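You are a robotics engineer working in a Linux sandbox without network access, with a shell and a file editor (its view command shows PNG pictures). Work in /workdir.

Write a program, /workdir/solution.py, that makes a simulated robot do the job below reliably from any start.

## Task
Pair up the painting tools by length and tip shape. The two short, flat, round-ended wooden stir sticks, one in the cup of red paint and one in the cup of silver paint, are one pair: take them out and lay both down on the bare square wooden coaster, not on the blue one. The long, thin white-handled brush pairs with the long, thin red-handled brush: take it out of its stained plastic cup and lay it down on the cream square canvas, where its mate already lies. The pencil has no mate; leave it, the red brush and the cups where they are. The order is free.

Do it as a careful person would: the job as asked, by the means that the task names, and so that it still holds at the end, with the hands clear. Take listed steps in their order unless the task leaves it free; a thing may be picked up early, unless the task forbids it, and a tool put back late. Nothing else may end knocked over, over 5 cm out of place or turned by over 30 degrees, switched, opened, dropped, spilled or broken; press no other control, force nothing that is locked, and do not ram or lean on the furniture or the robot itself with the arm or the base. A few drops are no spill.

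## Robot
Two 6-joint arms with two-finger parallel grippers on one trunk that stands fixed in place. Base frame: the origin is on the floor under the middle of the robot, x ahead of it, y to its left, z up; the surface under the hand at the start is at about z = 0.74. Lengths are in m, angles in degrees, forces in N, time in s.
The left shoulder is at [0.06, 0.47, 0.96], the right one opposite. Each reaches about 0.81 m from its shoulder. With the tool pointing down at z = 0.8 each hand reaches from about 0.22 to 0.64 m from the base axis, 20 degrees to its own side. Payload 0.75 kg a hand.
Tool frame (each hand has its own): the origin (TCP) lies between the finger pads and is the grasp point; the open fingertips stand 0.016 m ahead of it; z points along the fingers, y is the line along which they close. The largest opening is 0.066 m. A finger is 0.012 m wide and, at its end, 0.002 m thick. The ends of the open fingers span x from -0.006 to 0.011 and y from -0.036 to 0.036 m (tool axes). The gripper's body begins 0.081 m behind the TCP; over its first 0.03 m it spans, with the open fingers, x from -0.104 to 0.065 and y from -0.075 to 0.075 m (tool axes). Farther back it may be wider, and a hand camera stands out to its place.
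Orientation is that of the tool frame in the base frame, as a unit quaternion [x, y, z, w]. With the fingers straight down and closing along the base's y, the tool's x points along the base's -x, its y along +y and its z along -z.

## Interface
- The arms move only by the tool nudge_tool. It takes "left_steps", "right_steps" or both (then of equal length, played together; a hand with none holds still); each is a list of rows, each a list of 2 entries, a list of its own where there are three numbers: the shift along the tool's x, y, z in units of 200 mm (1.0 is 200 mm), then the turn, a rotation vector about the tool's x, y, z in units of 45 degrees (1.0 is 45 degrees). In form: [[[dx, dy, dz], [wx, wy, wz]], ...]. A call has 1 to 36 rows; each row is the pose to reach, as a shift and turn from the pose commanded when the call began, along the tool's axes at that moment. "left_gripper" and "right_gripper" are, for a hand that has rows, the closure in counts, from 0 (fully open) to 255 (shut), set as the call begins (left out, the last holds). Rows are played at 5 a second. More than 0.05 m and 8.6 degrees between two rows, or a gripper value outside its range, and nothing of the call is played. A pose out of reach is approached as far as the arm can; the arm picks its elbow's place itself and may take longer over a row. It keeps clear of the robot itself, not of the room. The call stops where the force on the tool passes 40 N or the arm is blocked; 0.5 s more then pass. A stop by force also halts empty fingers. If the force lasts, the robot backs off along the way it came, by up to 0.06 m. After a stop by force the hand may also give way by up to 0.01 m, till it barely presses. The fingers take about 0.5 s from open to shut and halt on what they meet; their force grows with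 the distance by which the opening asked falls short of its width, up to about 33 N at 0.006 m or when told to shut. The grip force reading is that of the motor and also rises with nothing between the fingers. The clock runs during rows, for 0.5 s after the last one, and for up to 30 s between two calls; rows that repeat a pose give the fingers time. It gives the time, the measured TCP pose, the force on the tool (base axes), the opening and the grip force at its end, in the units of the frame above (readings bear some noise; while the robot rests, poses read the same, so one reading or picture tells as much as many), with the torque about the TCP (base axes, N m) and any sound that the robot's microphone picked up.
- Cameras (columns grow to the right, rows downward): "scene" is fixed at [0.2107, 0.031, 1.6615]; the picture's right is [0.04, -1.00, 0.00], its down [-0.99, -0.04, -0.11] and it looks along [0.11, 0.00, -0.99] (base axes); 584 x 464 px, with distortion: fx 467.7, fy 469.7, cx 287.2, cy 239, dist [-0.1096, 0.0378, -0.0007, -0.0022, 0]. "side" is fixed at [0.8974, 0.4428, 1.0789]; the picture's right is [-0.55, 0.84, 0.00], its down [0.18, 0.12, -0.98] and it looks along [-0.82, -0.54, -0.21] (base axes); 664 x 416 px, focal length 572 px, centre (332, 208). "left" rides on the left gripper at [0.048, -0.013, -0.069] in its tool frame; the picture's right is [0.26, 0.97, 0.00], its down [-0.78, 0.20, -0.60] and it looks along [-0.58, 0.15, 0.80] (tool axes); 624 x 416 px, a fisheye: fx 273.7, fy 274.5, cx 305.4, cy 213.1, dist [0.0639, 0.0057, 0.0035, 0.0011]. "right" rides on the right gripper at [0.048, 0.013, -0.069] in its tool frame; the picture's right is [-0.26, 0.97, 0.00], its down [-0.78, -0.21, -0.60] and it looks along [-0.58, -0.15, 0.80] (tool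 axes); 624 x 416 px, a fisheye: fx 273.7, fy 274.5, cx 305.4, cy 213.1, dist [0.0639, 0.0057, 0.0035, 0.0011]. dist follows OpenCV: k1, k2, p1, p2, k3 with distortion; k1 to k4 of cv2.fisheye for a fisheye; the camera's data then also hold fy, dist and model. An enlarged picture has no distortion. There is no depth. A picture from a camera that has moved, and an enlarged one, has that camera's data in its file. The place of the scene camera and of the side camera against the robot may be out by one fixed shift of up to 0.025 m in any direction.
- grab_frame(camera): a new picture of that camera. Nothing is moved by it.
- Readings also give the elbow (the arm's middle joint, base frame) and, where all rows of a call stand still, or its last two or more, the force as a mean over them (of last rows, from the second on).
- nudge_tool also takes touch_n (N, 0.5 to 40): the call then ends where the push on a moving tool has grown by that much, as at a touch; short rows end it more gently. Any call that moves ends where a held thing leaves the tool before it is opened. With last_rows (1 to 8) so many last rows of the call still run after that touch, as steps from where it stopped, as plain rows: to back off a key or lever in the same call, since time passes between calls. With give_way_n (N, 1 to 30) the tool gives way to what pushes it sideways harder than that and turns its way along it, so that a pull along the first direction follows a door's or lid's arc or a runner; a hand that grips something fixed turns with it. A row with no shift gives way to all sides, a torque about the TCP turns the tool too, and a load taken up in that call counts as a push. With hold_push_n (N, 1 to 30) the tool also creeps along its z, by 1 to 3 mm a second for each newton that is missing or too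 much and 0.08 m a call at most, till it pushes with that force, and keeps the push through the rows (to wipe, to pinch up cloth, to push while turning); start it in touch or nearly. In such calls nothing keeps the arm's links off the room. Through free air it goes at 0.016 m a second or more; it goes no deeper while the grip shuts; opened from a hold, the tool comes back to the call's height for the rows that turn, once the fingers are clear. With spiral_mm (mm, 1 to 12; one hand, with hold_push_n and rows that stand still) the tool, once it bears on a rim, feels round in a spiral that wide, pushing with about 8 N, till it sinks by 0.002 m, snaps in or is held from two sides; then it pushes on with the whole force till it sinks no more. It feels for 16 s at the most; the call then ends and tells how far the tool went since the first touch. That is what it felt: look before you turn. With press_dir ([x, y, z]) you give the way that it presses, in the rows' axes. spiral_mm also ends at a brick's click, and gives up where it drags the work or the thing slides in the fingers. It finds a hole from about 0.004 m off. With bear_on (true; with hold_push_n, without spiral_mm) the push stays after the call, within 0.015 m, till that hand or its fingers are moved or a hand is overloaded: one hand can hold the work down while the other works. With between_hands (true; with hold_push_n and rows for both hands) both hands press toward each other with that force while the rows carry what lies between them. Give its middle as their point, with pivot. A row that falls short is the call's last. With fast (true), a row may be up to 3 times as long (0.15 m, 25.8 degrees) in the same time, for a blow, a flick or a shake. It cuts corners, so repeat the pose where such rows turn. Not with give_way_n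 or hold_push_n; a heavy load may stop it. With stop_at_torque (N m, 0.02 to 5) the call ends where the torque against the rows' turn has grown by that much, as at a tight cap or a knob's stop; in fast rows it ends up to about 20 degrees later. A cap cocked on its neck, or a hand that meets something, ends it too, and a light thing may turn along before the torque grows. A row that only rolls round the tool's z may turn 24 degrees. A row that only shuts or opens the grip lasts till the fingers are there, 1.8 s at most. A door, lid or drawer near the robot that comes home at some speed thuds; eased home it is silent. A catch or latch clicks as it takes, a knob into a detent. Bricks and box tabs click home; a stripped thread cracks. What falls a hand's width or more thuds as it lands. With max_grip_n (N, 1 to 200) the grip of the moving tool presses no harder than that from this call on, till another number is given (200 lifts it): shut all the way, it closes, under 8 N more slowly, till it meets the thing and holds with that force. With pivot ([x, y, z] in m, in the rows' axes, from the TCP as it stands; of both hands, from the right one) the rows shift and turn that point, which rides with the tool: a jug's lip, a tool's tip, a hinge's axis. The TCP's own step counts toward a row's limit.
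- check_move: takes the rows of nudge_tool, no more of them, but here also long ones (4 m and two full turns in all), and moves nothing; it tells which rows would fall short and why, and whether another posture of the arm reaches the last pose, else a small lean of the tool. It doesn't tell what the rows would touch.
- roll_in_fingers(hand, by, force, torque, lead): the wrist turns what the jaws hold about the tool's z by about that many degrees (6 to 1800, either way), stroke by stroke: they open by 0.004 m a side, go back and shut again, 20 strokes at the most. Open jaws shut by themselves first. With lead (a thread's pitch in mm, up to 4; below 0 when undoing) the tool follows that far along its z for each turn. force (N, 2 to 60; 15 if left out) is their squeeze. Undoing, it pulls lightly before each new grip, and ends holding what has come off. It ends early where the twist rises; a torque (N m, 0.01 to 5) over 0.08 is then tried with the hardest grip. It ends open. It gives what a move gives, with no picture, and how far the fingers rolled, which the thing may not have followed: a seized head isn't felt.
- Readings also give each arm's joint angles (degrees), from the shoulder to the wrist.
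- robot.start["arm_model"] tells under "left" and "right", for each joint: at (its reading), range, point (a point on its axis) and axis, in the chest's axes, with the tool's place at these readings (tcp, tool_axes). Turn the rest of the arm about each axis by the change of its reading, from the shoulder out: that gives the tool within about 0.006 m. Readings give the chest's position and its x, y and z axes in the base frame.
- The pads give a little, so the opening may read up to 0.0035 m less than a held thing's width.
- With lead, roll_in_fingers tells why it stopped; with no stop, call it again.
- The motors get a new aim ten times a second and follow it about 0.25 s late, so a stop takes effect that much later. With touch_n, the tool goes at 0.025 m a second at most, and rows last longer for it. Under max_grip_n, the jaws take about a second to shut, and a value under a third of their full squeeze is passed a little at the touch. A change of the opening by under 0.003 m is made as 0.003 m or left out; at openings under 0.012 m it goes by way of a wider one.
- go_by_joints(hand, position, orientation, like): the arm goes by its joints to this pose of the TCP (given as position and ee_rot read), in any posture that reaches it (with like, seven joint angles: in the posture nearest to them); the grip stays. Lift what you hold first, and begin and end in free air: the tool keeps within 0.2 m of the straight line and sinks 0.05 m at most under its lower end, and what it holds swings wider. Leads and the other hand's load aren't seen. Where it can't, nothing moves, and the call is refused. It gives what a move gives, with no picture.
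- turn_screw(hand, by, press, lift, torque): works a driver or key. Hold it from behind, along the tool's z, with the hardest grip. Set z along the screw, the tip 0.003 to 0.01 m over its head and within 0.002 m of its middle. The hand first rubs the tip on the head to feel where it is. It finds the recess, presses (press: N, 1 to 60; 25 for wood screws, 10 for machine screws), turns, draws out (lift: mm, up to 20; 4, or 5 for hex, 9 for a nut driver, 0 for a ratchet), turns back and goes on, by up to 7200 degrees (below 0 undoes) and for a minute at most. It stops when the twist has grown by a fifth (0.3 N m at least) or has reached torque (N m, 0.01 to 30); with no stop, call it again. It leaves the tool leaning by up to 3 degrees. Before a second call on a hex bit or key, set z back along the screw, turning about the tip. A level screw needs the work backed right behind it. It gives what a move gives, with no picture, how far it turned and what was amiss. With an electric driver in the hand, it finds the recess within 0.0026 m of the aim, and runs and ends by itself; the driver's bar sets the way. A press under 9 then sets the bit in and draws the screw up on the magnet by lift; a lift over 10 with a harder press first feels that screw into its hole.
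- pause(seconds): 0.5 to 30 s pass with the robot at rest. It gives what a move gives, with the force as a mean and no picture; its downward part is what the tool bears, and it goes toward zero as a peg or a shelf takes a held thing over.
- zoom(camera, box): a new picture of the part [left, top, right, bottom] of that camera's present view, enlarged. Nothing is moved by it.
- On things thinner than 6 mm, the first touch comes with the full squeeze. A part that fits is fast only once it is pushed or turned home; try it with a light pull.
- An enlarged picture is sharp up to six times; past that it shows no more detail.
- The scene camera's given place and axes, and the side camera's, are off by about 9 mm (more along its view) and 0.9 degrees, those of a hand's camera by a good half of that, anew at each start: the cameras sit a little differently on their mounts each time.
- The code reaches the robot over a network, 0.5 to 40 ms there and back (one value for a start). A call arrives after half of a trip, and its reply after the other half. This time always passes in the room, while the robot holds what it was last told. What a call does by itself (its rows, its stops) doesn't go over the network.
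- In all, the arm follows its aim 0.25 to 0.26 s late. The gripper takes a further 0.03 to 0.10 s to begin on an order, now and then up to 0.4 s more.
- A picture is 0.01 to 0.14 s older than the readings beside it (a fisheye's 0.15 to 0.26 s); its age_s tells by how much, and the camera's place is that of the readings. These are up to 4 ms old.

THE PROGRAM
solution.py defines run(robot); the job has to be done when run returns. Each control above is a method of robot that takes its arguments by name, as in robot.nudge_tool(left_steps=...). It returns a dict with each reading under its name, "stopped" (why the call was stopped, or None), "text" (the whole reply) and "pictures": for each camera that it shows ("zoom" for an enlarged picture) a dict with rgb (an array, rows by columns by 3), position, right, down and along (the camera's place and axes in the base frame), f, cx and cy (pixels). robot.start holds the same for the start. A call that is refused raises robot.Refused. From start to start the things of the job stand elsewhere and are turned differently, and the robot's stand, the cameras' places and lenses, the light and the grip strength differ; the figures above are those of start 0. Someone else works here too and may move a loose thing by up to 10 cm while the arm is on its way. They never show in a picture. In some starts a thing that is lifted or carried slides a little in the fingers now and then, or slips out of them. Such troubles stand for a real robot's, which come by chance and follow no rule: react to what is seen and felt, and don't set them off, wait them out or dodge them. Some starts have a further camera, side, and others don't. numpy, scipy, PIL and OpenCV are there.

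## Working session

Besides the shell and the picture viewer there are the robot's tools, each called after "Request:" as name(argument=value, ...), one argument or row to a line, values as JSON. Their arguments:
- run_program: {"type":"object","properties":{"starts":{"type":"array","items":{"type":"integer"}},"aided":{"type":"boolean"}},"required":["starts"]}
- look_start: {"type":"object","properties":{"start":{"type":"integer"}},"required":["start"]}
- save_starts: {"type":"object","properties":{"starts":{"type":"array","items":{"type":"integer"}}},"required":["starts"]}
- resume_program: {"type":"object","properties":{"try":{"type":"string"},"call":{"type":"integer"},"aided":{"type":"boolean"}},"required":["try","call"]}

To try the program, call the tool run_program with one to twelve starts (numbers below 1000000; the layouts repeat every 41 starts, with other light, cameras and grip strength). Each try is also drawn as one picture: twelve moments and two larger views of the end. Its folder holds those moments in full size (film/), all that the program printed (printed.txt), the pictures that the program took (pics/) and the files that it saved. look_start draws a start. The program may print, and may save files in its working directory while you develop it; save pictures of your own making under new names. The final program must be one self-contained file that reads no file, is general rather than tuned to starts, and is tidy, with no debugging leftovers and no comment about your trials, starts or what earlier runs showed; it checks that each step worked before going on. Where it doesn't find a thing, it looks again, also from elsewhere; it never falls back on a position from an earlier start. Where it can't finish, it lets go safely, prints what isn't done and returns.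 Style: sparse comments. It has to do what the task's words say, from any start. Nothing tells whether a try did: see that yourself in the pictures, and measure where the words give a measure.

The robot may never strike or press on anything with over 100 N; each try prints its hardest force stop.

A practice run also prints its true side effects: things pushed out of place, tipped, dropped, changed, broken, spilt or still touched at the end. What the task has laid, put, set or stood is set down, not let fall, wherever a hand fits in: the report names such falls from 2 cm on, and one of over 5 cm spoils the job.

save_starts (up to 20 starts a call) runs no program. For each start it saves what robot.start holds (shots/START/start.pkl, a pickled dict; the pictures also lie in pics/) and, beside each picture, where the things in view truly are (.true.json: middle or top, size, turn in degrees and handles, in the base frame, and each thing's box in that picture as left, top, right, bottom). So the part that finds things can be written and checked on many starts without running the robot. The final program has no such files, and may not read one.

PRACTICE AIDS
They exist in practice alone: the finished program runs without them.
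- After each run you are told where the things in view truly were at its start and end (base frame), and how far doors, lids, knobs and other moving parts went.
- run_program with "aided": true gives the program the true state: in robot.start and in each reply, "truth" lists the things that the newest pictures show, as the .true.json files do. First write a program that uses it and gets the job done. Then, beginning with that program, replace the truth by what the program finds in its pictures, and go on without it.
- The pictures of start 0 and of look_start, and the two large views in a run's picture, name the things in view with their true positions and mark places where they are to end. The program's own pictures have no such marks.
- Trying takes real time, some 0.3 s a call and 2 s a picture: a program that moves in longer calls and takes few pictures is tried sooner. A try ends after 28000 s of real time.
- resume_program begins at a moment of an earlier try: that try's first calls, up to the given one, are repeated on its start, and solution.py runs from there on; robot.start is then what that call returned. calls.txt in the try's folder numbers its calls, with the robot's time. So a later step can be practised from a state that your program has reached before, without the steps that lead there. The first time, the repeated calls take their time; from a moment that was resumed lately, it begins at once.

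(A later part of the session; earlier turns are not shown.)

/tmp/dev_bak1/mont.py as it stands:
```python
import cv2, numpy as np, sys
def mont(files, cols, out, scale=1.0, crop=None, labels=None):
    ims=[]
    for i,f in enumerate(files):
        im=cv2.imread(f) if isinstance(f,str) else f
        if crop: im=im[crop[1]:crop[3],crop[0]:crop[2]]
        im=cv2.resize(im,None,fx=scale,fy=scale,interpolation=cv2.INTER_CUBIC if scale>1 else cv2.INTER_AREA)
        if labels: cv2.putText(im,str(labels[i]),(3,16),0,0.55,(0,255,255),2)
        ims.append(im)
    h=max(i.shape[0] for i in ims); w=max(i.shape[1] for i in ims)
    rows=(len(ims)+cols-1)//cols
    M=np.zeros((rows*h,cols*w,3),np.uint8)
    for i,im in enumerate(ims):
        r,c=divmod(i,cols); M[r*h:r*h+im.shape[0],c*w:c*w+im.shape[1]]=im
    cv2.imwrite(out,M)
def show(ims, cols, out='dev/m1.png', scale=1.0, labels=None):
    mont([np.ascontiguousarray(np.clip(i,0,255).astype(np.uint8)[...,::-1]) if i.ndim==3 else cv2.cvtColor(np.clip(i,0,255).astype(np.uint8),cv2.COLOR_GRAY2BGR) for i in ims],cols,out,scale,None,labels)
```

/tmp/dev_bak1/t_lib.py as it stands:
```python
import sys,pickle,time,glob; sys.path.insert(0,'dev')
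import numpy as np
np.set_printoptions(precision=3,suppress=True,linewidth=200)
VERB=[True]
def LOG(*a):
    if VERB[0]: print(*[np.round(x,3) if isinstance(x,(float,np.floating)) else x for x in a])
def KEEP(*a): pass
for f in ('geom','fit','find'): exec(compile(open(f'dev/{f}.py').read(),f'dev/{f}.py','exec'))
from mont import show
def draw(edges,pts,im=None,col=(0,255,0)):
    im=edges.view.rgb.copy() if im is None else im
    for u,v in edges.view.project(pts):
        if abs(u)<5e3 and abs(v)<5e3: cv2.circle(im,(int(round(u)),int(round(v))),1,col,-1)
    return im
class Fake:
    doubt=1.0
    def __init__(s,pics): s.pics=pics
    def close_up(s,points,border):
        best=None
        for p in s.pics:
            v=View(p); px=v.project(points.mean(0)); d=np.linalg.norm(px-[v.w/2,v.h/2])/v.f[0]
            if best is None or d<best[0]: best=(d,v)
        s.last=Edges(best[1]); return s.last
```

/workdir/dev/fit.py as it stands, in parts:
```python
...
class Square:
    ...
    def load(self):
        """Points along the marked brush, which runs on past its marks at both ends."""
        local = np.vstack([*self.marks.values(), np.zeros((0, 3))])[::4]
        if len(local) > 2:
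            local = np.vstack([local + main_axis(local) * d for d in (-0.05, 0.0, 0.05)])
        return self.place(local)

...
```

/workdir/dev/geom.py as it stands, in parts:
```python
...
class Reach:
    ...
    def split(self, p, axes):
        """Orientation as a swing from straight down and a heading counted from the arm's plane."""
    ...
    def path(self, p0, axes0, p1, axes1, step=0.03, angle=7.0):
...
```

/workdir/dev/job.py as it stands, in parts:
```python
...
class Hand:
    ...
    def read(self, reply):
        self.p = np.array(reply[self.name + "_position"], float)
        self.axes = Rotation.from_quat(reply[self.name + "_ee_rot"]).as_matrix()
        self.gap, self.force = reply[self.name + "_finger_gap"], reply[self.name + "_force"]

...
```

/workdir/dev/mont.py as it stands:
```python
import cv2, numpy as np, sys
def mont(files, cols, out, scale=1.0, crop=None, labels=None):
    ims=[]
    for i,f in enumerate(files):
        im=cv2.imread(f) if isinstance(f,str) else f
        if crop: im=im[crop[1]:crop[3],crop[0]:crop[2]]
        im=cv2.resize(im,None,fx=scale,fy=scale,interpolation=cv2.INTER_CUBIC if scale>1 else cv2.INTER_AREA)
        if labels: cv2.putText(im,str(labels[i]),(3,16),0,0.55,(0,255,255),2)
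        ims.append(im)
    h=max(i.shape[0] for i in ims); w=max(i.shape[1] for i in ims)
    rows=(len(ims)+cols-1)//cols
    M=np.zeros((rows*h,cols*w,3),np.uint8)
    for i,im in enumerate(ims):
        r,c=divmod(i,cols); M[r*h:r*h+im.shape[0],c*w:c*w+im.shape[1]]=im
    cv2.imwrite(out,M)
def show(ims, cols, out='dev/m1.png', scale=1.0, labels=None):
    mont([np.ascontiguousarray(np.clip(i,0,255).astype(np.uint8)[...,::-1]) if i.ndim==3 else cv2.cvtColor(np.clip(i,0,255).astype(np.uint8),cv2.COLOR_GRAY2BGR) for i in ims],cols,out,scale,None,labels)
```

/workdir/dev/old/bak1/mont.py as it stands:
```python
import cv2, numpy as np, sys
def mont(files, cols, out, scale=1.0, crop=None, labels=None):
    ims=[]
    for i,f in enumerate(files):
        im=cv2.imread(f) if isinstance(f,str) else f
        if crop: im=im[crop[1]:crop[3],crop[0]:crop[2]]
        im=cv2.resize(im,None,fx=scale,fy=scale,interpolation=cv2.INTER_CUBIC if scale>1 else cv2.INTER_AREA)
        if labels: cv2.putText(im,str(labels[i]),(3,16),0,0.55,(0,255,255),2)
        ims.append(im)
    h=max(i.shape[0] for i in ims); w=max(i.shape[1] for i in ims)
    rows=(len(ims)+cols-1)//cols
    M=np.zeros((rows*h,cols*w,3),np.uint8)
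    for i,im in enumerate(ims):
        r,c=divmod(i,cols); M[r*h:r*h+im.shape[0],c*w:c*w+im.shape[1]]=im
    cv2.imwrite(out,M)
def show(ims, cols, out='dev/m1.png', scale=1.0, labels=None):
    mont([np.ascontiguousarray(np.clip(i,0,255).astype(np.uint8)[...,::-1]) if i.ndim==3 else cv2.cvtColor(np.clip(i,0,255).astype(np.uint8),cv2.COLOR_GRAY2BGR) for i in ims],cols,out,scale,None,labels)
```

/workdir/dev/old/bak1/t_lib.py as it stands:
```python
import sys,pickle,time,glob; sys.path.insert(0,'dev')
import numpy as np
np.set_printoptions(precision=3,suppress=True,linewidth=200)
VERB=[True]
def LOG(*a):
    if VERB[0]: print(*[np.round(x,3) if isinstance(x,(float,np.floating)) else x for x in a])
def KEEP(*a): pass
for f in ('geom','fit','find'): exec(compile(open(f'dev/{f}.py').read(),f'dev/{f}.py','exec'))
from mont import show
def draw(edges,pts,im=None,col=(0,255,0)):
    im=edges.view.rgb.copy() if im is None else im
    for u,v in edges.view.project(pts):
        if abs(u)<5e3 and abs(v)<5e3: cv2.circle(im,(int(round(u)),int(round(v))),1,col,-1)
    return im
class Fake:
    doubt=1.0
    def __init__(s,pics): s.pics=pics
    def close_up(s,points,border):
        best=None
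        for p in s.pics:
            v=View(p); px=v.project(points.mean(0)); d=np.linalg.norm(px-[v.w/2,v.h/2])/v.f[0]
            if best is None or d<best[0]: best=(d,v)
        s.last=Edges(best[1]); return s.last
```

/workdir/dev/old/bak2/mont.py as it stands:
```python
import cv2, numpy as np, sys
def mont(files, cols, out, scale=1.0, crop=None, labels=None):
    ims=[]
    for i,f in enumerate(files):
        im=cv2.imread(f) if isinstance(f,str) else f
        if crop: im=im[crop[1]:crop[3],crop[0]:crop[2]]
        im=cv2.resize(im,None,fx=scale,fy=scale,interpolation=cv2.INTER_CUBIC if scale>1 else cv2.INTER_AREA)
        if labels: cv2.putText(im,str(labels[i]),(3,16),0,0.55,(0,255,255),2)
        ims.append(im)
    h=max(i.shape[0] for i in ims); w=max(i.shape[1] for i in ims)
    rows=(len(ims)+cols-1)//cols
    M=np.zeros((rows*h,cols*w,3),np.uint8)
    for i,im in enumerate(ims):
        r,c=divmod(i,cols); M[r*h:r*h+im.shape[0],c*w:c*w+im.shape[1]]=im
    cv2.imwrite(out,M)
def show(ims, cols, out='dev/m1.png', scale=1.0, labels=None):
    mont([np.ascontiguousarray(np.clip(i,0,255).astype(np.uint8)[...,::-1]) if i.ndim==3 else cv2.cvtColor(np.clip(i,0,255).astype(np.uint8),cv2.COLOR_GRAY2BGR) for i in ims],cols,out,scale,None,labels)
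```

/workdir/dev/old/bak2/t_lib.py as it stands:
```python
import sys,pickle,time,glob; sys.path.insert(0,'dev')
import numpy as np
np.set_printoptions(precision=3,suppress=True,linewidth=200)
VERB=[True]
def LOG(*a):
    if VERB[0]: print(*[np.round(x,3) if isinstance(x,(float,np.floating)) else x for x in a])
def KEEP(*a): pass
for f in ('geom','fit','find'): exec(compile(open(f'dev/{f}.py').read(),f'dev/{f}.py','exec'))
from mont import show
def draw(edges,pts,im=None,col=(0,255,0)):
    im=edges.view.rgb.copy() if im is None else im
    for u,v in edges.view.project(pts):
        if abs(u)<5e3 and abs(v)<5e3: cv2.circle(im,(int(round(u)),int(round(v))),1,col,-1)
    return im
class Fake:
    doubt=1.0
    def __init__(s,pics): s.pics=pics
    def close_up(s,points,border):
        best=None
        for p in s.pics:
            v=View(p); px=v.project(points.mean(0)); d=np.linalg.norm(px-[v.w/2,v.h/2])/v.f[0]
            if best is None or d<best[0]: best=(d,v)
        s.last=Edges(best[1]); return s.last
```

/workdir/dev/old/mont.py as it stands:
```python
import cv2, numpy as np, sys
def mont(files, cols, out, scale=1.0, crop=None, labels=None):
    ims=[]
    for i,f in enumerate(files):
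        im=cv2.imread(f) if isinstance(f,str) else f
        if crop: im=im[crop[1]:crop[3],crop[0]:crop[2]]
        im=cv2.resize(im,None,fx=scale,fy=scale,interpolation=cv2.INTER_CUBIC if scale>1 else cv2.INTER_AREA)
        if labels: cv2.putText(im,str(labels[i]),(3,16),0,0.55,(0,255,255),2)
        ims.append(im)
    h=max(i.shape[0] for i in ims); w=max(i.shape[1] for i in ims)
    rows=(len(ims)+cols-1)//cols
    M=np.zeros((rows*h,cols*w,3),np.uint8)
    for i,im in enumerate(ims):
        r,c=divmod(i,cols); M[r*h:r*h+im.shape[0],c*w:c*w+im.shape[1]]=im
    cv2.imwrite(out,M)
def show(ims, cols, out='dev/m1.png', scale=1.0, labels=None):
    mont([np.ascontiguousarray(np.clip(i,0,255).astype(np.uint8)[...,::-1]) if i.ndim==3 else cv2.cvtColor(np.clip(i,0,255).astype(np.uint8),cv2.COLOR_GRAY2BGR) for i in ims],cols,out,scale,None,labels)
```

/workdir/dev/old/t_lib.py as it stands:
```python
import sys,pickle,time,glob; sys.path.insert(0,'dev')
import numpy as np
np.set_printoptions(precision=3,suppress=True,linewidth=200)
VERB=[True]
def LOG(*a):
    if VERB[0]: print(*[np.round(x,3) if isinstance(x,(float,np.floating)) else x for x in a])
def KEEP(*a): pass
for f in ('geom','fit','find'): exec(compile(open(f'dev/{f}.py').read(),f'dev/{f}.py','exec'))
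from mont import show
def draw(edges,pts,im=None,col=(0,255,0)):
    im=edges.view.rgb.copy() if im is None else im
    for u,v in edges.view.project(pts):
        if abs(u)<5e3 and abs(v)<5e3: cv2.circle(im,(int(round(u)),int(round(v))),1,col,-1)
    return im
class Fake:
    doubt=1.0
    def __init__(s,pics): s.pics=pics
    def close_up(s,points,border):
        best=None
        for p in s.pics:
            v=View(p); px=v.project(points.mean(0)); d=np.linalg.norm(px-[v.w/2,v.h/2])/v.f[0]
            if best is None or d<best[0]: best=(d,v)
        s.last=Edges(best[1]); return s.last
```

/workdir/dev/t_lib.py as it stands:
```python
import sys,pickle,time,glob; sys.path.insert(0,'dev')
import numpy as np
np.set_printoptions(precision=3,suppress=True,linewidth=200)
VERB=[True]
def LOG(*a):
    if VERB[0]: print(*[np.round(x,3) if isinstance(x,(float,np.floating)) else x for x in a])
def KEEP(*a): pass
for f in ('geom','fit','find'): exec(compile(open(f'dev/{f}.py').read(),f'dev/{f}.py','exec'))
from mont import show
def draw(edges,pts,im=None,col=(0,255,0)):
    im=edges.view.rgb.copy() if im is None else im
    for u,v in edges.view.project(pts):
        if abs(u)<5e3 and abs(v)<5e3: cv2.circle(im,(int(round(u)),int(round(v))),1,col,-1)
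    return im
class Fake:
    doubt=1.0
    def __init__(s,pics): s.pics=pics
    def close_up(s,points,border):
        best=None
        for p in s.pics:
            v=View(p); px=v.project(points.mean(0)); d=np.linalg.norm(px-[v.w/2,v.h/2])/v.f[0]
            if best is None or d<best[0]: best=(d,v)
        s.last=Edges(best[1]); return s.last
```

```bash
cd /workdir && sed -n 240,256p runs/043_start27/log.txt | cut -c1-200; sed -n 608,623p runs/043_start27/log.txt | cut -c1-200; sed -n 358,368p runs/043_start27/log.txt | cut -c1-250; python3 - <<'E'
import pickle,sys
sys.path.insert(0,'dev')
from mont import show
A=pickle.load(open('runs/043_start14/log.pkl','rb'));B=pickle.load(open('runs/043_start27/log.pkl','rb'))
I=[(A,105),(B,22),(B,23),(B,33),(B,35),(B,36),(B,120),(B,118),(B,62)]
show([L[i]['pic']['rgb'] for L,i in I],3,scale=0.75,labels=[str(i) for L,i in I])
E
```

```text
  rod white brush [ 1.268  0.523 -0.906] [-0.    -0.592  1.145  0.   ] 0.8424  like 0.9921
    ends [0.77 0.97]
  candidate white brush False [0.318 0.148 0.78 ] 1 0 0.839
  lying? silver stir stick [(1.1, [0.583, -0.014], 5), (0.58, [0.616, -0.072], 220), (0.54, [0.551, -0.056], 130)]
  rod silver stir stick [-1.144 -0.649  0.385] [ 0.103 -0.912  1.281  0.152] 0.5497  like 1.0
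    ends [0.7  0.45]
  candidate silver stir stick False [ 0.582 -0.014  0.747] 6 0 0.5497
  rod silver stir stick [-4.059  0.921 -2.062] [ 0.028 -0.097 -4.19   0.491] 0.4397  like 0.0898
    ends [0.63 0.  ]
  candidate silver stir stick False [ 0.611 -0.071  0.747] -144 0 0.1318
  rod silver stir stick [0.996 5.821 0.628] [ 0.704  0.618 -3.808  0.241] 0.4673  like 0.1293
    ends [0.54 0.29]
  candidate silver stir stick False [ 0.553 -0.05   0.747] 126 0 0.168
  pic 38 call 97 zoom {'camera': 'scene', 'box': [192, 326, 290, 423]}
  rod silver stir stick [ -1.81   -0.566 -19.697] [ 0.678  1.155 57.794  1.237] 0.4053 0.9435 like 0.0
  candidate silver stir stick True [ 0.328 -0.179  0.791] 59 54 0.0
  rod silver stir stick [ -1.52    3.352 -19.333] [ -0.162   0.668  67.993 -12.588] 0.3602 0.9436 like 0.0
  candidate silver stir stick False [ 0.488 -0.561  0.741] 30 0 0.2891
  pic 117 call 185 zoom {'camera': 'right', 'box': [290, 140, 394, 244]}
  rod silver stir stick [-4.837 -1.741 -7.963] [ 5.005 -5.734 -2.107 -0.336] 0.5585  like 0.2422
    ends [0.45 0.66]
  candidate silver stir stick False [0.532 0.002 0.741] 37 0 0.2748
  pic 118 call 186 zoom {'camera': 'right', 'box': [509, 16, 624, 130]}
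  rod silver stir stick [-6.223 -3.427  4.193] [-14.787   1.751   1.21   19.57 ] 0.9176  like 0.6447
    ends [0.86 0.91]
  candidate silver stir stick False [0.322 0.342 0.741] 175 0 0.7367
  move right 17 [ 0.269 -0.579  1.043] [-1.2  0.9 -7. ] 1.1686 0.0655 [-7.5, 5.1, -6.9] None 258.2
SEEN wooden coaster [ 0.593 -0.032  0.746] 36  False
SEEN canvas [0.322 0.191 0.776] -1  False
SEEN white brush [0.318 0.148 0.78 ] 1 False True
SEEN red stir stick [ 0.304 -0.017  0.791] 38 True False
SEEN silver stir stick [0.322 0.342 0.741] 175 False False
PLAN silver stir stick 50
  rod silver stir stick [-0.095  3.092  3.473] [-1.332 -0.917  3.886  1.489] 0.4517  like 0.0
    ends [0.4  0.65]
  candidate silver stir stick False [ 0.55  -0.049  0.747] -55 0 0.0
  rod silver stir stick [ 2.919 -5.252  0.764] [-2.967 -0.418  3.946 13.274] 0.4057  like 0.0
    ends [0.24 0.58]
  candidate silver stir stick False [ 0.536 -0.03   0.747] 125 0 0.0
  pic 62 call 122 zoom {'camera': 'right', 'box': [84, 3, 222, 141]}
  rod silver stir stick [ 2.515 -4.788 20.248] [  4.665   9.649 -64.34   -4.92 ] 0.5955 0.361 like 1.0
  candidate silver stir stick True [ 0.469 -0.219  0.791] -67 54 0.5776
  rod silver stir stick [ 0.774 -6.251 18.698] [  8.661  11.606 -85.149  49.87 ] 0.7724 0.406 like 1.0
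  candidate silver stir stick True [ 0.473 -0.218  0.791] -89 54 0.5522
```

View /workdir/dev/m1.png

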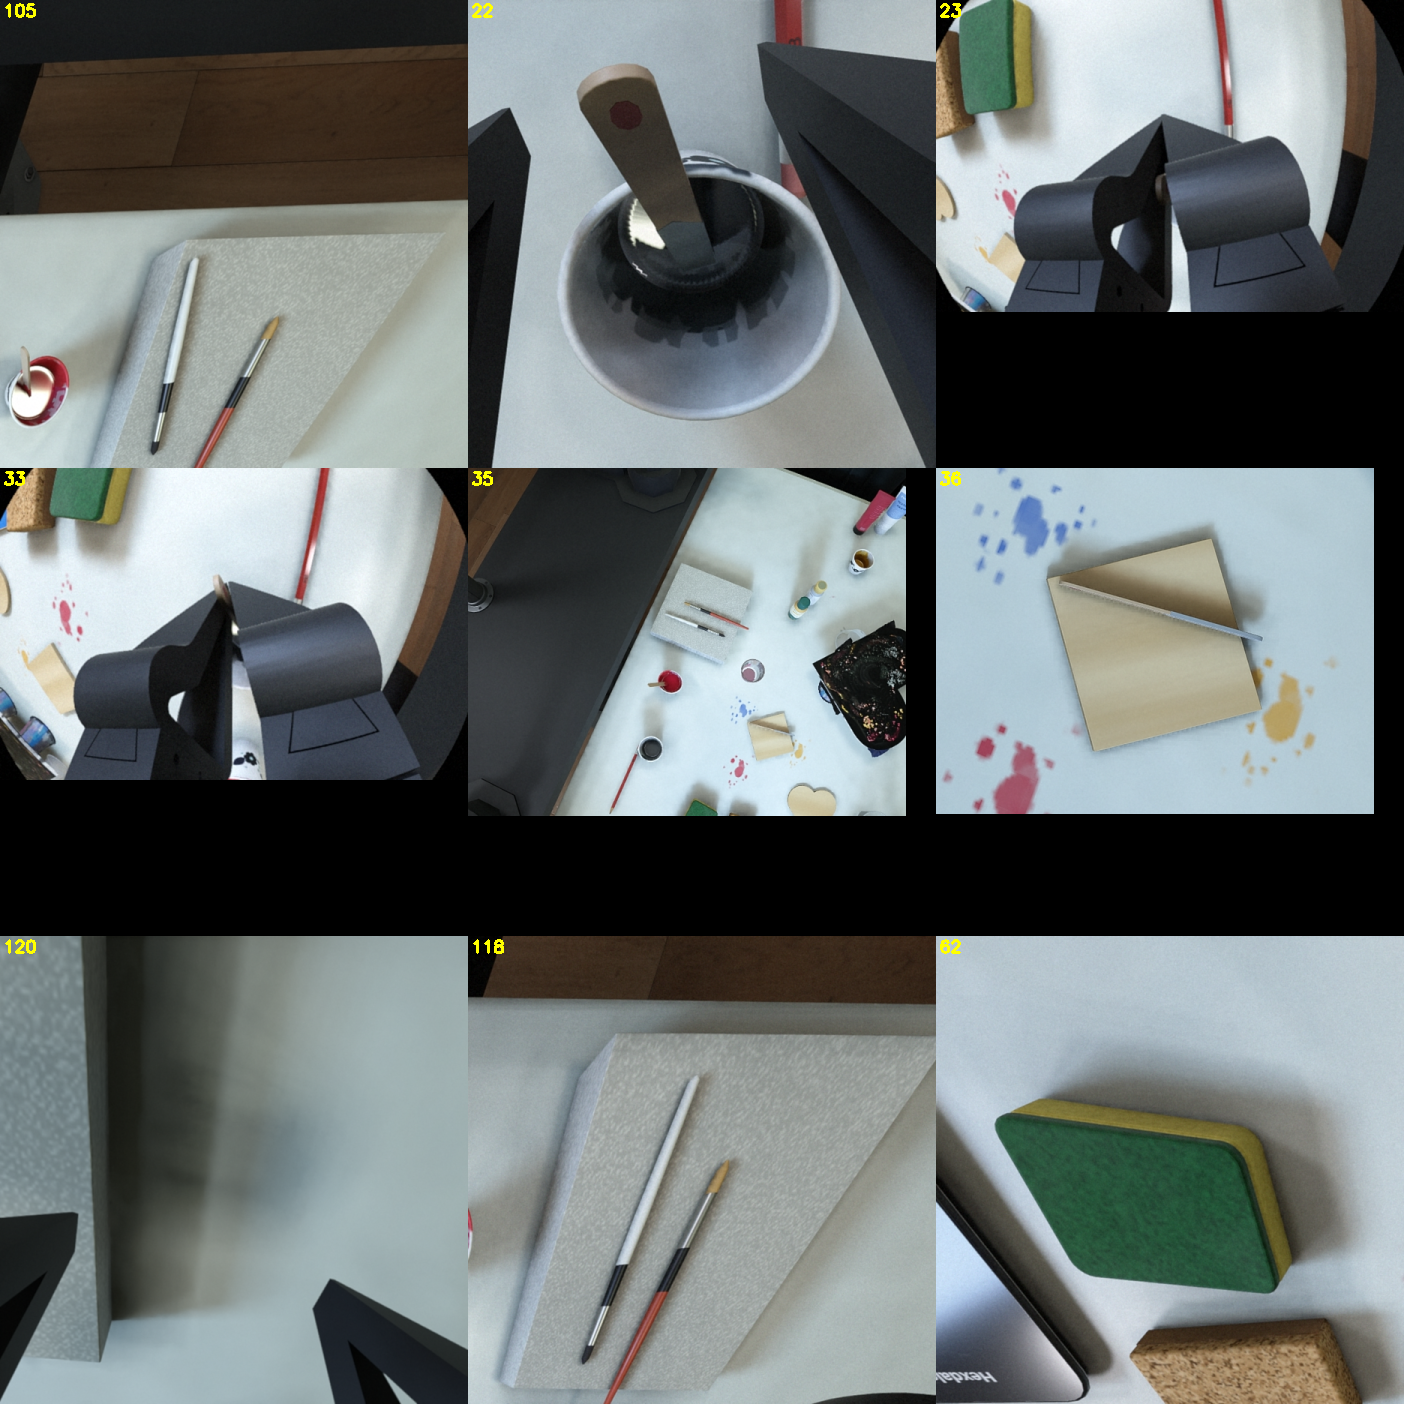

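```bash
cd /workdir && sed -n 614,640p runs/043_start14/log.txt | cut -c1-200; cat > dev/t_x.py <<'E'
exec(open('dev/t_lib.py').read())
A=pickle.load(open('runs/043_start14/log.pkl','rb'))
idx=[i for i,k in enumerate(A) if k['tag'].startswith('sight red') and i>100][:3]
print(idx)
show([A[i]['pic']['rgb'] for i in idx],3,scale=0.8,labels=[str(i) for i in idx])
E
python3 dev/t_x.py
```

```text
PLAN red stir stick 50 left 56 0.0137 0/0.0/0.028 [ 0.577 -0.034  0.746] 345.3923 -5.0 11.3624
  move left 14 [0.265 0.248 0.867] [ 3.341 -0.814  6.596] 1.046 0.0659 [0.5, -2.9, 8.3] None 255.7
  pic 113 call 192 zoom {'camera': 'left', 'box': [199, 1, 428, 230]}
  rod red stir stick [20.867 -9.781 11.298] [ 0.732  4.078 -5.414  2.767] 0.7872  like 0.0
    ends [0.75 0.58]
  move left 4 [0.297 0.25  0.854] [-0.43   1.7    3.722] 0.8067 0.0659 [-6.5, 8.5, 3.6] None 257.7
  pic 114 call 194 zoom {'camera': 'left', 'box': [231, 84, 356, 209]}
  rod red stir stick [8.084 2.151 3.192] [-0.082  0.294 -0.721 -0.912] 0.6349  like 0.0
    ends [0.17 0.64]
  move left 3 [0.298 0.249 0.854] [0.77  0.3   3.922] 0.6745 0.0281 [-2.5, 0.9, 3.0] None 260.2
  move left 4 [0.328 0.25  0.823] [-1.319  1.089  3.054] 0.3626 0.0281 [-7.1, 6.3, 4.1] None 261.5
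  pic 115 call 197 zoom {'camera': 'left', 'box': [235, 113, 355, 232]}
  rod red stir stick [ 6.985  0.704 -3.404] [ 0.087  0.919 -0.075  0.819] 0.5517  like 0.0
    ends [0.26 0.58]
  move left 6 [0.346 0.25  0.811] [-0.953  1.511  3.269] 0.3267 0.0281 [-8.8, 6.4, 5.9] None 263.6
  move left 2 [0.347 0.249 0.808] [-0.053  0.711  4.269] 0.4535 0.0281 [-5.9, 5.1, 6.3] None 264.6
  move left 2 [0.348 0.249 0.803] [0.247 0.711 2.869] 0.4379 0.0281 [-5.9, 6.7, 5.8] None 265.5
  move left 2 [0.348 0.249 0.801] [0.547 0.411 4.369] 0.4379 0.0281 [-6.8, 4.6, 6.2] None 266.4
  move left 2 [0.348 0.249 0.798] [ 0.847 -0.189  5.369] 0.5492 0.0281 [-4.3, 2.4, 5.7] None 267.4
  move left 2 [0.349 0.248 0.794] [ 1.147 -0.389  5.469] 0.6496 0.0281 [-4.9, 4.6, 4.8] None 268.3
  move left 2 [0.349 0.247 0.791] [ 1.547 -1.589  6.569] 0.7261 0.0283 [-4.9, 2.8, 3.7] None 269.3
  move left 2 [0.349 0.247 0.788] [ 1.947 -2.089  7.869] 1.0062 0.0286 [-10.6, 7.1, 14.7] None 270.2
  move left 7 [0.351 0.247 0.788] [ 3.547 -1.389  7.369] 0.9013 0.0059 [-7.2, 5.5, 12.8] None 272.4
gripped 0.0059 0.0086 54.5452 -0.0057
  move left 4 [0.346 0.25  0.805] [-1.053  1.111 -4.931] 0.8261 0.0059 [4.7, -4.9, -9.5] None 273.7
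  move left 3 [0.345 0.251 0.817] [-2.153  2.511 -5.931] 1.0414 0.0057 [3.0, -0.5, -10.1] None 274.9
PLAN lay red stir stick [ 0.579 -0.028  0.746] 345.3923 -10.0 11.2439
[113, 114, 115]
```

View /workdir/dev/m1.png

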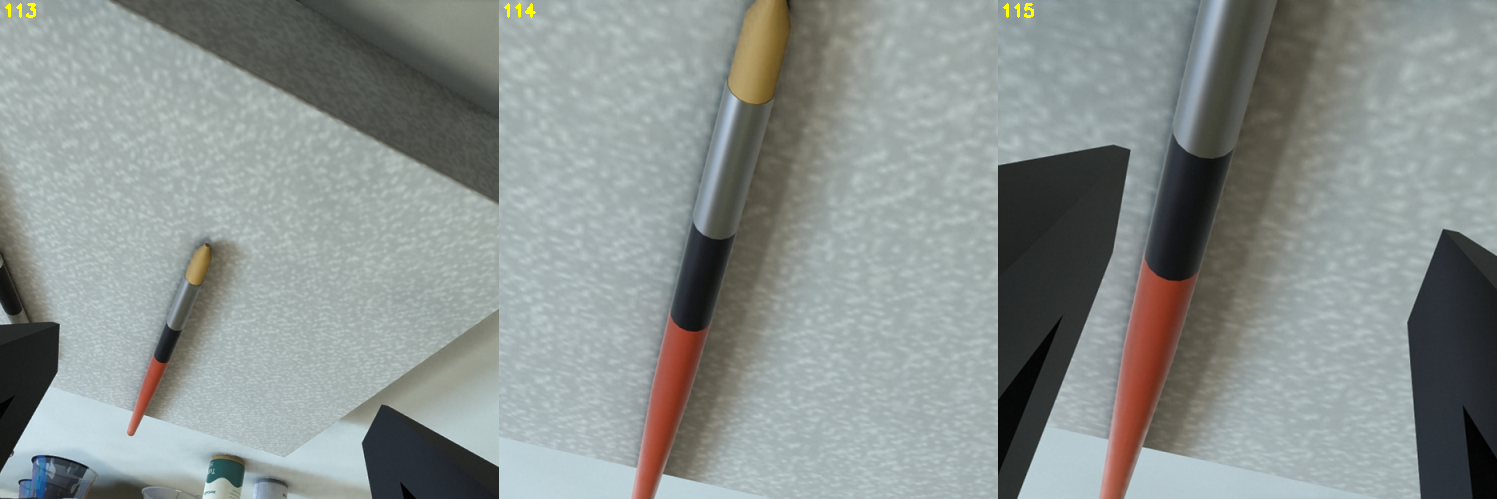

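```bash
cd /workdir && python3 - <<'E'
import glob,re
for f in sorted(glob.glob('runs/*/log.txt')):
    L=open(f).read().split('\n'); cur=None
    for i,l in enumerate(L):
        if l.startswith('PLAN') and not l.startswith('PLAN lay'):
            if cur and cur[1]: print(*cur)
            cur=[f.split('/')[1]+' '+l.split()[1],[],'']
        elif cur and l.startswith('  rod') and L[i+1].startswith('    ends'):
            m=re.search(r'\] ([\d.]+)\s+like ([\d.]+)',l)
            if m: cur[1].append(f'{float(m[1]):.2f}/{float(m[2]):.2f}')
        elif cur and (l.startswith('gripped') or "'camera': 'scene'" in l):
            if cur[1]: print(cur[0],*cur[1],l[:15] if l.startswith('gripped') else '-')
            cur=None
E
```

```text
008_start9 red 0.92/0.54 0.98/0.77 0.98/0.85 gripped 0.0089 
008_start9 red 0.92/0.64 0.97/0.72 0.96/0.58 gripped 0.0087 
010_start16 red 0.90/0.71 0.97/0.51 0.92/0.05 gripped 0.0086 
012_start21 red 0.97/0.41 0.96/0.00 0.93/0.00 -
014_start13 white 0.93/1.00 0.92/1.00 0.92/1.00 -
014_start13 silver 0.68/0.36 -
014_start13 silver 0.71/0.24 -
014_start13 red 0.95/1.00 0.90/1.00 0.89/1.00 -
014_start13 red 0.83/1.00 0.69/1.00 0.64/1.00 -
014_start13 red 0.95/1.00 0.90/1.00 0.92/1.00 -
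014_start13 red 0.96/1.00 0.94/1.00 0.90/1.00 -
014_start13 red 0.93/1.00 0.95/1.00 0.92/1.00 -
014_start13 red 0.94/1.00 0.94/1.00 0.92/1.00 -
014_start16 white 0.87/0.00 0.81/0.00 0.76/0.00 -
014_start20 white 0.84/0.00 0.77/0.00 0.73/0.00 -
014_start20 white 0.80/0.94 0.71/0.62 0.65/0.61 -
014_start20 silver 0.92/0.83 0.88/0.83 0.85/0.82 -
014_start20 red 0.98/0.42 0.93/0.34 0.91/0.07 -
014_start21 white 0.80/0.00 0.79/0.00 0.76/0.00 -
019_start13 white 0.94/1.00 0.71/0.14 0.70/0.32 -
019_start13 silver 0.97/0.83 0.87/0.83 0.83/0.79 -
019_start13 red 0.93/1.00 0.91/0.99 0.90/0.97 -
019_start13 red 0.96/1.00 0.94/1.00 0.92/1.00 -
019_start13 red 0.96/1.00 0.96/1.00 0.97/1.00 -
019_start13 red 0.96/1.00 0.95/1.00 0.94/1.00 -
019_start13 red 0.83/1.00 0.94/1.00 0.93/1.00 -
019_start13 red 0.83/1.00 0.83/1.00 0.92/1.00 -
019_start13 red 0.82/1.00 0.87/1.00 0.96/1.00 -
019_start13 red 0.97/1.00 0.98/1.00 0.98/1.00 -
019_start16 white 0.84/0.22 0.45/0.39 -
019_start16 white 0.85/0.32 0.80/0.32 0.86/0.27 -
019_start16 silver 0.90/0.83 0.90/0.83 0.91/0.83 -
019_start16 red 0.92/1.00 0.86/1.00 0.92/1.00 -
019_start20 white 0.95/0.80 0.94/0.98 0.94/0.93 -
019_start20 silver 0.98/0.83 0.95/0.83 0.95/0.83 -
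019_start20 red 0.88/1.00 0.94/1.00 0.94/1.00 -
019_start21 white 0.77/0.59 0.88/0.57 0.90/0.54 -
019_start21 silver 0.91/0.83 0.94/0.67 0.91/0.26 -
019_start21 red 0.98/1.00 0.94/1.00 0.92/1.00 -
020_start13 white 0.91/1.00 0.93/0.91 0.94/0.94 gripped 0.0064 
020_start13 silver 0.81/0.92 0.83/0.89 0.80/0.83 gripped 0.0086 
020_start13 silver 0.86/0.83 0.88/0.83 0.88/0.83 gripped 0.0086 
020_start13 red 0.90/1.00 0.89/1.00 0.82/1.00 gripped 0.0086 
020_start13 red 0.84/1.00 0.87/1.00 0.92/1.00 gripped 0.0086 
020_start13 red 0.94/1.00 0.91/1.00 0.89/1.00 -
020_start13 red 0.97/1.00 0.87/1.00 0.87/1.00 gripped 0.0086 
020_start2 white 0.83/0.64 0.81/0.84 0.76/0.79 -
020_start2 white 0.82/0.75 0.79/0.85 0.75/0.63 gripped 0.0043 
020_start2 silver 0.96/0.87 0.86/0.90 0.87/0.86 -
020_start2 silver 0.91/0.83 0.95/0.83 0.94/0.83 -
020_start2 silver 0.98/0.83 0.95/0.83 0.94/0.83 -
020_start2 silver 0.93/0.89 0.94/0.83 0.98/0.83 -
020_start2 silver 0.96/0.83 0.97/0.82 0.96/0.78 -
020_start2 silver 0.93/0.85 0.98/0.83 0.98/0.83 -
020_start2 silver 0.89/0.92 0.93/0.84 0.89/0.82 -
020_start2 silver 0.93/0.84 0.87/0.83 0.81/0.80 -
020_start2 red 0.95/1.00 0.81/1.00 0.78/1.00 gripped 0.0084 
020_start21 white 0.93/0.27 0.77/0.00 0.80/0.15 -
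020_start21 white 0.82/0.79 0.85/0.64 0.84/0.43 -
020_start21 white 0.72/0.52 0.81/0.13 -
020_start21 white 0.69/0.56 0.81/0.15 -
020_start21 white 0.78/0.27 0.83/0.18 -
020_start21 white 0.78/0.30 0.81/0.25 -
020_start21 white 0.85/0.64 0.77/0.27 -
020_start21 white 0.74/0.64 0.81/0.00 -
020_start21 silver 0.92/0.25 0.88/0.05 0.88/0.52 gripped 0.0085 
020_start21 silver 0.84/0.81 0.80/0.81 0.81/0.73 -
020_start21 silver 0.88/0.81 0.92/0.98 0.92/0.95 -
020_start21 silver 0.74/0.67 0.82/0.97 0.86/0.96 gripped 0.0085 
020_start21 red 0.95/1.00 0.96/0.00 0.96/0.00 gripped 0.0085 
020_start26 white 0.60/0.34 0.36/0.18 -
020_start26 white 0.82/0.60 0.88/1.00 0.84/0.93 gripped 0.0062 
020_start26 silver 0.94/0.84 0.90/0.00 0.89/0.00 gripped 0.0086 
020_start26 red 0.99/1.00 0.96/0.98 0.90/1.00 gripped 0.0086 
020_start27 white 0.88/0.00 0.71/0.00 0.75/0.13 -
020_start27 white 0.78/0.24 0.73/0.04 0.73/0.01 gripped 0.0047 
020_start27 silver 0.88/0.83 0.94/0.83 0.90/0.83 -
020_start27 silver 0.89/0.41 0.81/0.04 0.87/0.18 gripped 0.0101 
020_start27 silver 0.92/0.15 0.84/0.33 0.81/0.28 -
020_start27 silver 0.84/0.23 0.85/0.26 0.81/0.19 gripped 0.0086 
020_start27 red 0.94/1.00 0.95/1.00 0.91/1.00 gripped 0.0086 
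020_start7 white 0.69/0.64 0.82/0.29 0.80/0.17 gripped 0.0053 
020_start7 white 0.89/0.92 0.83/1.00 0.82/0.98 gripped 0.0053 
020_start7 white 0.65/0.96 0.67/0.64 -
020_start7 white 0.66/0.92 0.86/0.64 -
020_start7 white 0.64/0.91 0.74/0.73 -
020_start7 white 0.79/0.36 0.81/0.60 -
020_start7 white 0.68/0.93 0.82/0.91 0.82/0.91 -
020_start7 white 0.80/0.00 -
020_start7 silver 0.91/0.83 0.89/0.83 0.89/0.23 gripped 0.0086 
020_start7 red 0.81/0.95 0.86/0.95 0.88/0.93 gripped 0.0086 
023_start2 white 0.86/0.55 0.88/0.92 0.84/0.92 gripped 0.0055 
023_start2 silver 0.98/0.61 0.96/0.04 0.96/0.07 gripped 0.0084 
023_start2 red 0.94/1.00 0.92/1.00 0.94/1.00 -
023_start2 red 0.91/1.00 0.92/1.00 0.94/1.00 -
023_start2 red 0.97/1.00 0.87/1.00 0.94/1.00 -
023_start21 white 0.88/0.18 0.76/0.15 0.61/0.23 gripped 0.0069 
023_start21 silver 0.95/0.83 0.93/0.83 0.90/0.98 gripped 0.0085 
023_start21 red 0.98/1.00 0.95/1.00 0.92/0.97 gripped 0.0085 
023_start27 white 0.94/0.94 0.91/1.00 0.92/1.00 gripped 0.0061 
023_start27 silver 0.87/0.83 0.80/0.83 0.80/0.83 -
023_start27 silver 0.54/0.05 0.29/0.12 -
023_start27 silver 0.49/0.04 0.63/0.00 0.64/0.47 -
023_start27 silver 0.66/0.08 0.58/0.00 -
023_start3 white 0.95/0.98 0.91/1.00 0.92/0.94 gripped 0.0063 
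023_start3 silver 0.92/0.99 0.92/0.00 0.89/0.00 gripped 0.0086 
023_start3 silver 0.92/1.00 0.87/1.00 0.87/0.00 -
023_start3 silver 0.91/0.82 0.95/0.83 0.96/0.83 gripped 0.0086 
023_start3 red 0.95/0.84 0.95/0.86 0.95/0.84 -
023_start3 red 0.98/0.94 0.95/0.96 0.93/0.98 gripped 0.0086 
023_start3 red 0.96/1.00 0.95/1.00 0.94/0.96 gripped 0.0086 
023_start3 red 0.97/1.00 0.96/1.00 0.97/1.00 gripped 0.0086 
023_start3 red 0.97/1.00 0.94/1.00 0.97/1.00 -
023_start3 red 0.97/1.00 0.95/1.00 0.96/1.00 -
023_start3 red 0.95/1.00 0.96/1.00 0.94/1.00 gripped 0.0086 
023_start7 white 0.76/0.00 0.81/0.24 0.86/0.61 gripped 0.0062 
023_start7 white 0.73/0.77 0.86/0.91 0.51/0.00 -
023_start7 silver 0.97/0.83 0.97/0.83 0.96/0.83 gripped 0.0086 
023_start7 silver 0.74/0.00 0.61/0.00 -
023_start7 silver 0.77/0.00 0.71/0.00 0.68/0.58 gripped 0.0062 
023_start7 white 0.85/0.03 0.83/0.36 0.77/0.22 gripped 0.0066 
023_start9 white 0.94/1.00 0.91/0.91 0.89/0.95 gripped 0.0065 
023_start9 silver 0.93/0.83 0.91/0.83 0.93/0.83 gripped 0.0087 
023_start9 red 0.93/0.97 0.96/0.99 0.95/1.00 gripped 0.0087 
031_start137 silver 0.91/0.00 0.91/0.00 -
031_start137 red 0.62/0.00 0.83/0.40 -
031_start137 silver 0.91/0.00 0.62/0.13 -
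031_start137 silver 0.74/0.00 0.65/0.00 -
031_start137 silver 0.87/0.00 0.69/0.01 -
031_start137 silver 0.70/0.00 0.79/0.00 -
031_start137 silver 0.70/0.00 0.94/0.00 -
031_start137 silver 0.61/0.28 0.40/0.50 -
031_start137 silver 0.49/0.94 0.83/0.00 0.81/0.00 -
031_start206 silver 0.97/0.83 0.92/0.83 0.90/0.39 gripped 0.0085 
031_start206 red 0.93/0.91 0.90/1.00 0.31/0.00 -
031_start206 red 0.56/0.99 0.61/0.19 -
031_start206 red 0.93/1.00 0.95/1.00 0.94/1.00 gripped 0.0085 
032_start206 silver 0.79/0.83 0.76/0.83 0.91/0.83 gripped 0.0085 
032_start206 silver 0.41/1.00 0.46/1.00 -
032_start206 silver 0.69/0.00 0.60/0.00 -
032_start206 silver 0.92/0.92 0.91/0.83 0.91/0.00 gripped 0.0085 
033_start206 silver 0.78/0.83 0.69/0.83 0.01/0.00 -
033_start206 silver 0.87/0.83 0.82/0.83 0.78/0.83 gripped 0.0085 
035_start10 white 0.91/0.97 0.93/1.00 0.45/0.00 -
035_start10 white 0.91/1.00 0.94/1.00 0.91/1.00 gripped 0.007 0
035_start10 silver 0.92/0.83 0.92/0.83 0.96/0.83 gripped 0.0085 
035_start10 red 0.94/1.00 0.96/1.00 0.95/1.00 gripped 0.0085 
035_start14 white 0.90/1.00 0.89/1.00 0.92/0.94 gripped 0.0064 
035_start14 silver 0.91/0.83 0.95/0.83 0.10/0.00 -
035_start14 silver 0.91/0.84 0.96/0.83 0.96/0.70 -
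035_start14 silver 0.97/0.83 0.95/0.83 0.97/0.83 -
035_start14 silver 0.94/0.83 0.97/0.83 0.96/0.78 gripped 0.0085 
035_start14 red 0.96/1.00 0.95/1.00 0.94/0.00 gripped 0.0084 
035_start19 white 0.94/1.00 0.94/1.00 0.92/1.00 gripped 0.0068 
035_start19 red 0.95/1.00 0.96/1.00 0.98/1.00 gripped 0.0086 
035_start19 red 0.95/1.00 0.96/1.00 0.90/1.00 -
035_start19 red 0.97/1.00 0.96/1.00 0.95/1.00 gripped 0.0085 
035_start5 white 0.85/0.55 0.79/0.64 0.75/0.83 -
035_start5 white 0.85/0.58 0.83/0.51 0.77/0.00 gripped 0.0067 
035_start5 silver 0.89/0.83 0.96/0.83 0.94/0.83 -
035_start5 silver 0.92/0.83 0.91/0.83 0.88/0.77 gripped 0.0085 
035_start5 red 0.95/1.00 0.96/1.00 0.94/1.00 gripped 0.0085 
041_start82 red 0.93/1.00 0.93/1.00 0.92/1.00 gripped 0.0085 
043_start14 red 0.79/0.00 0.63/0.00 0.55/0.00 gripped 0.0059 
043_start27 silver 0.68/0.00 0.79/0.00 -
```

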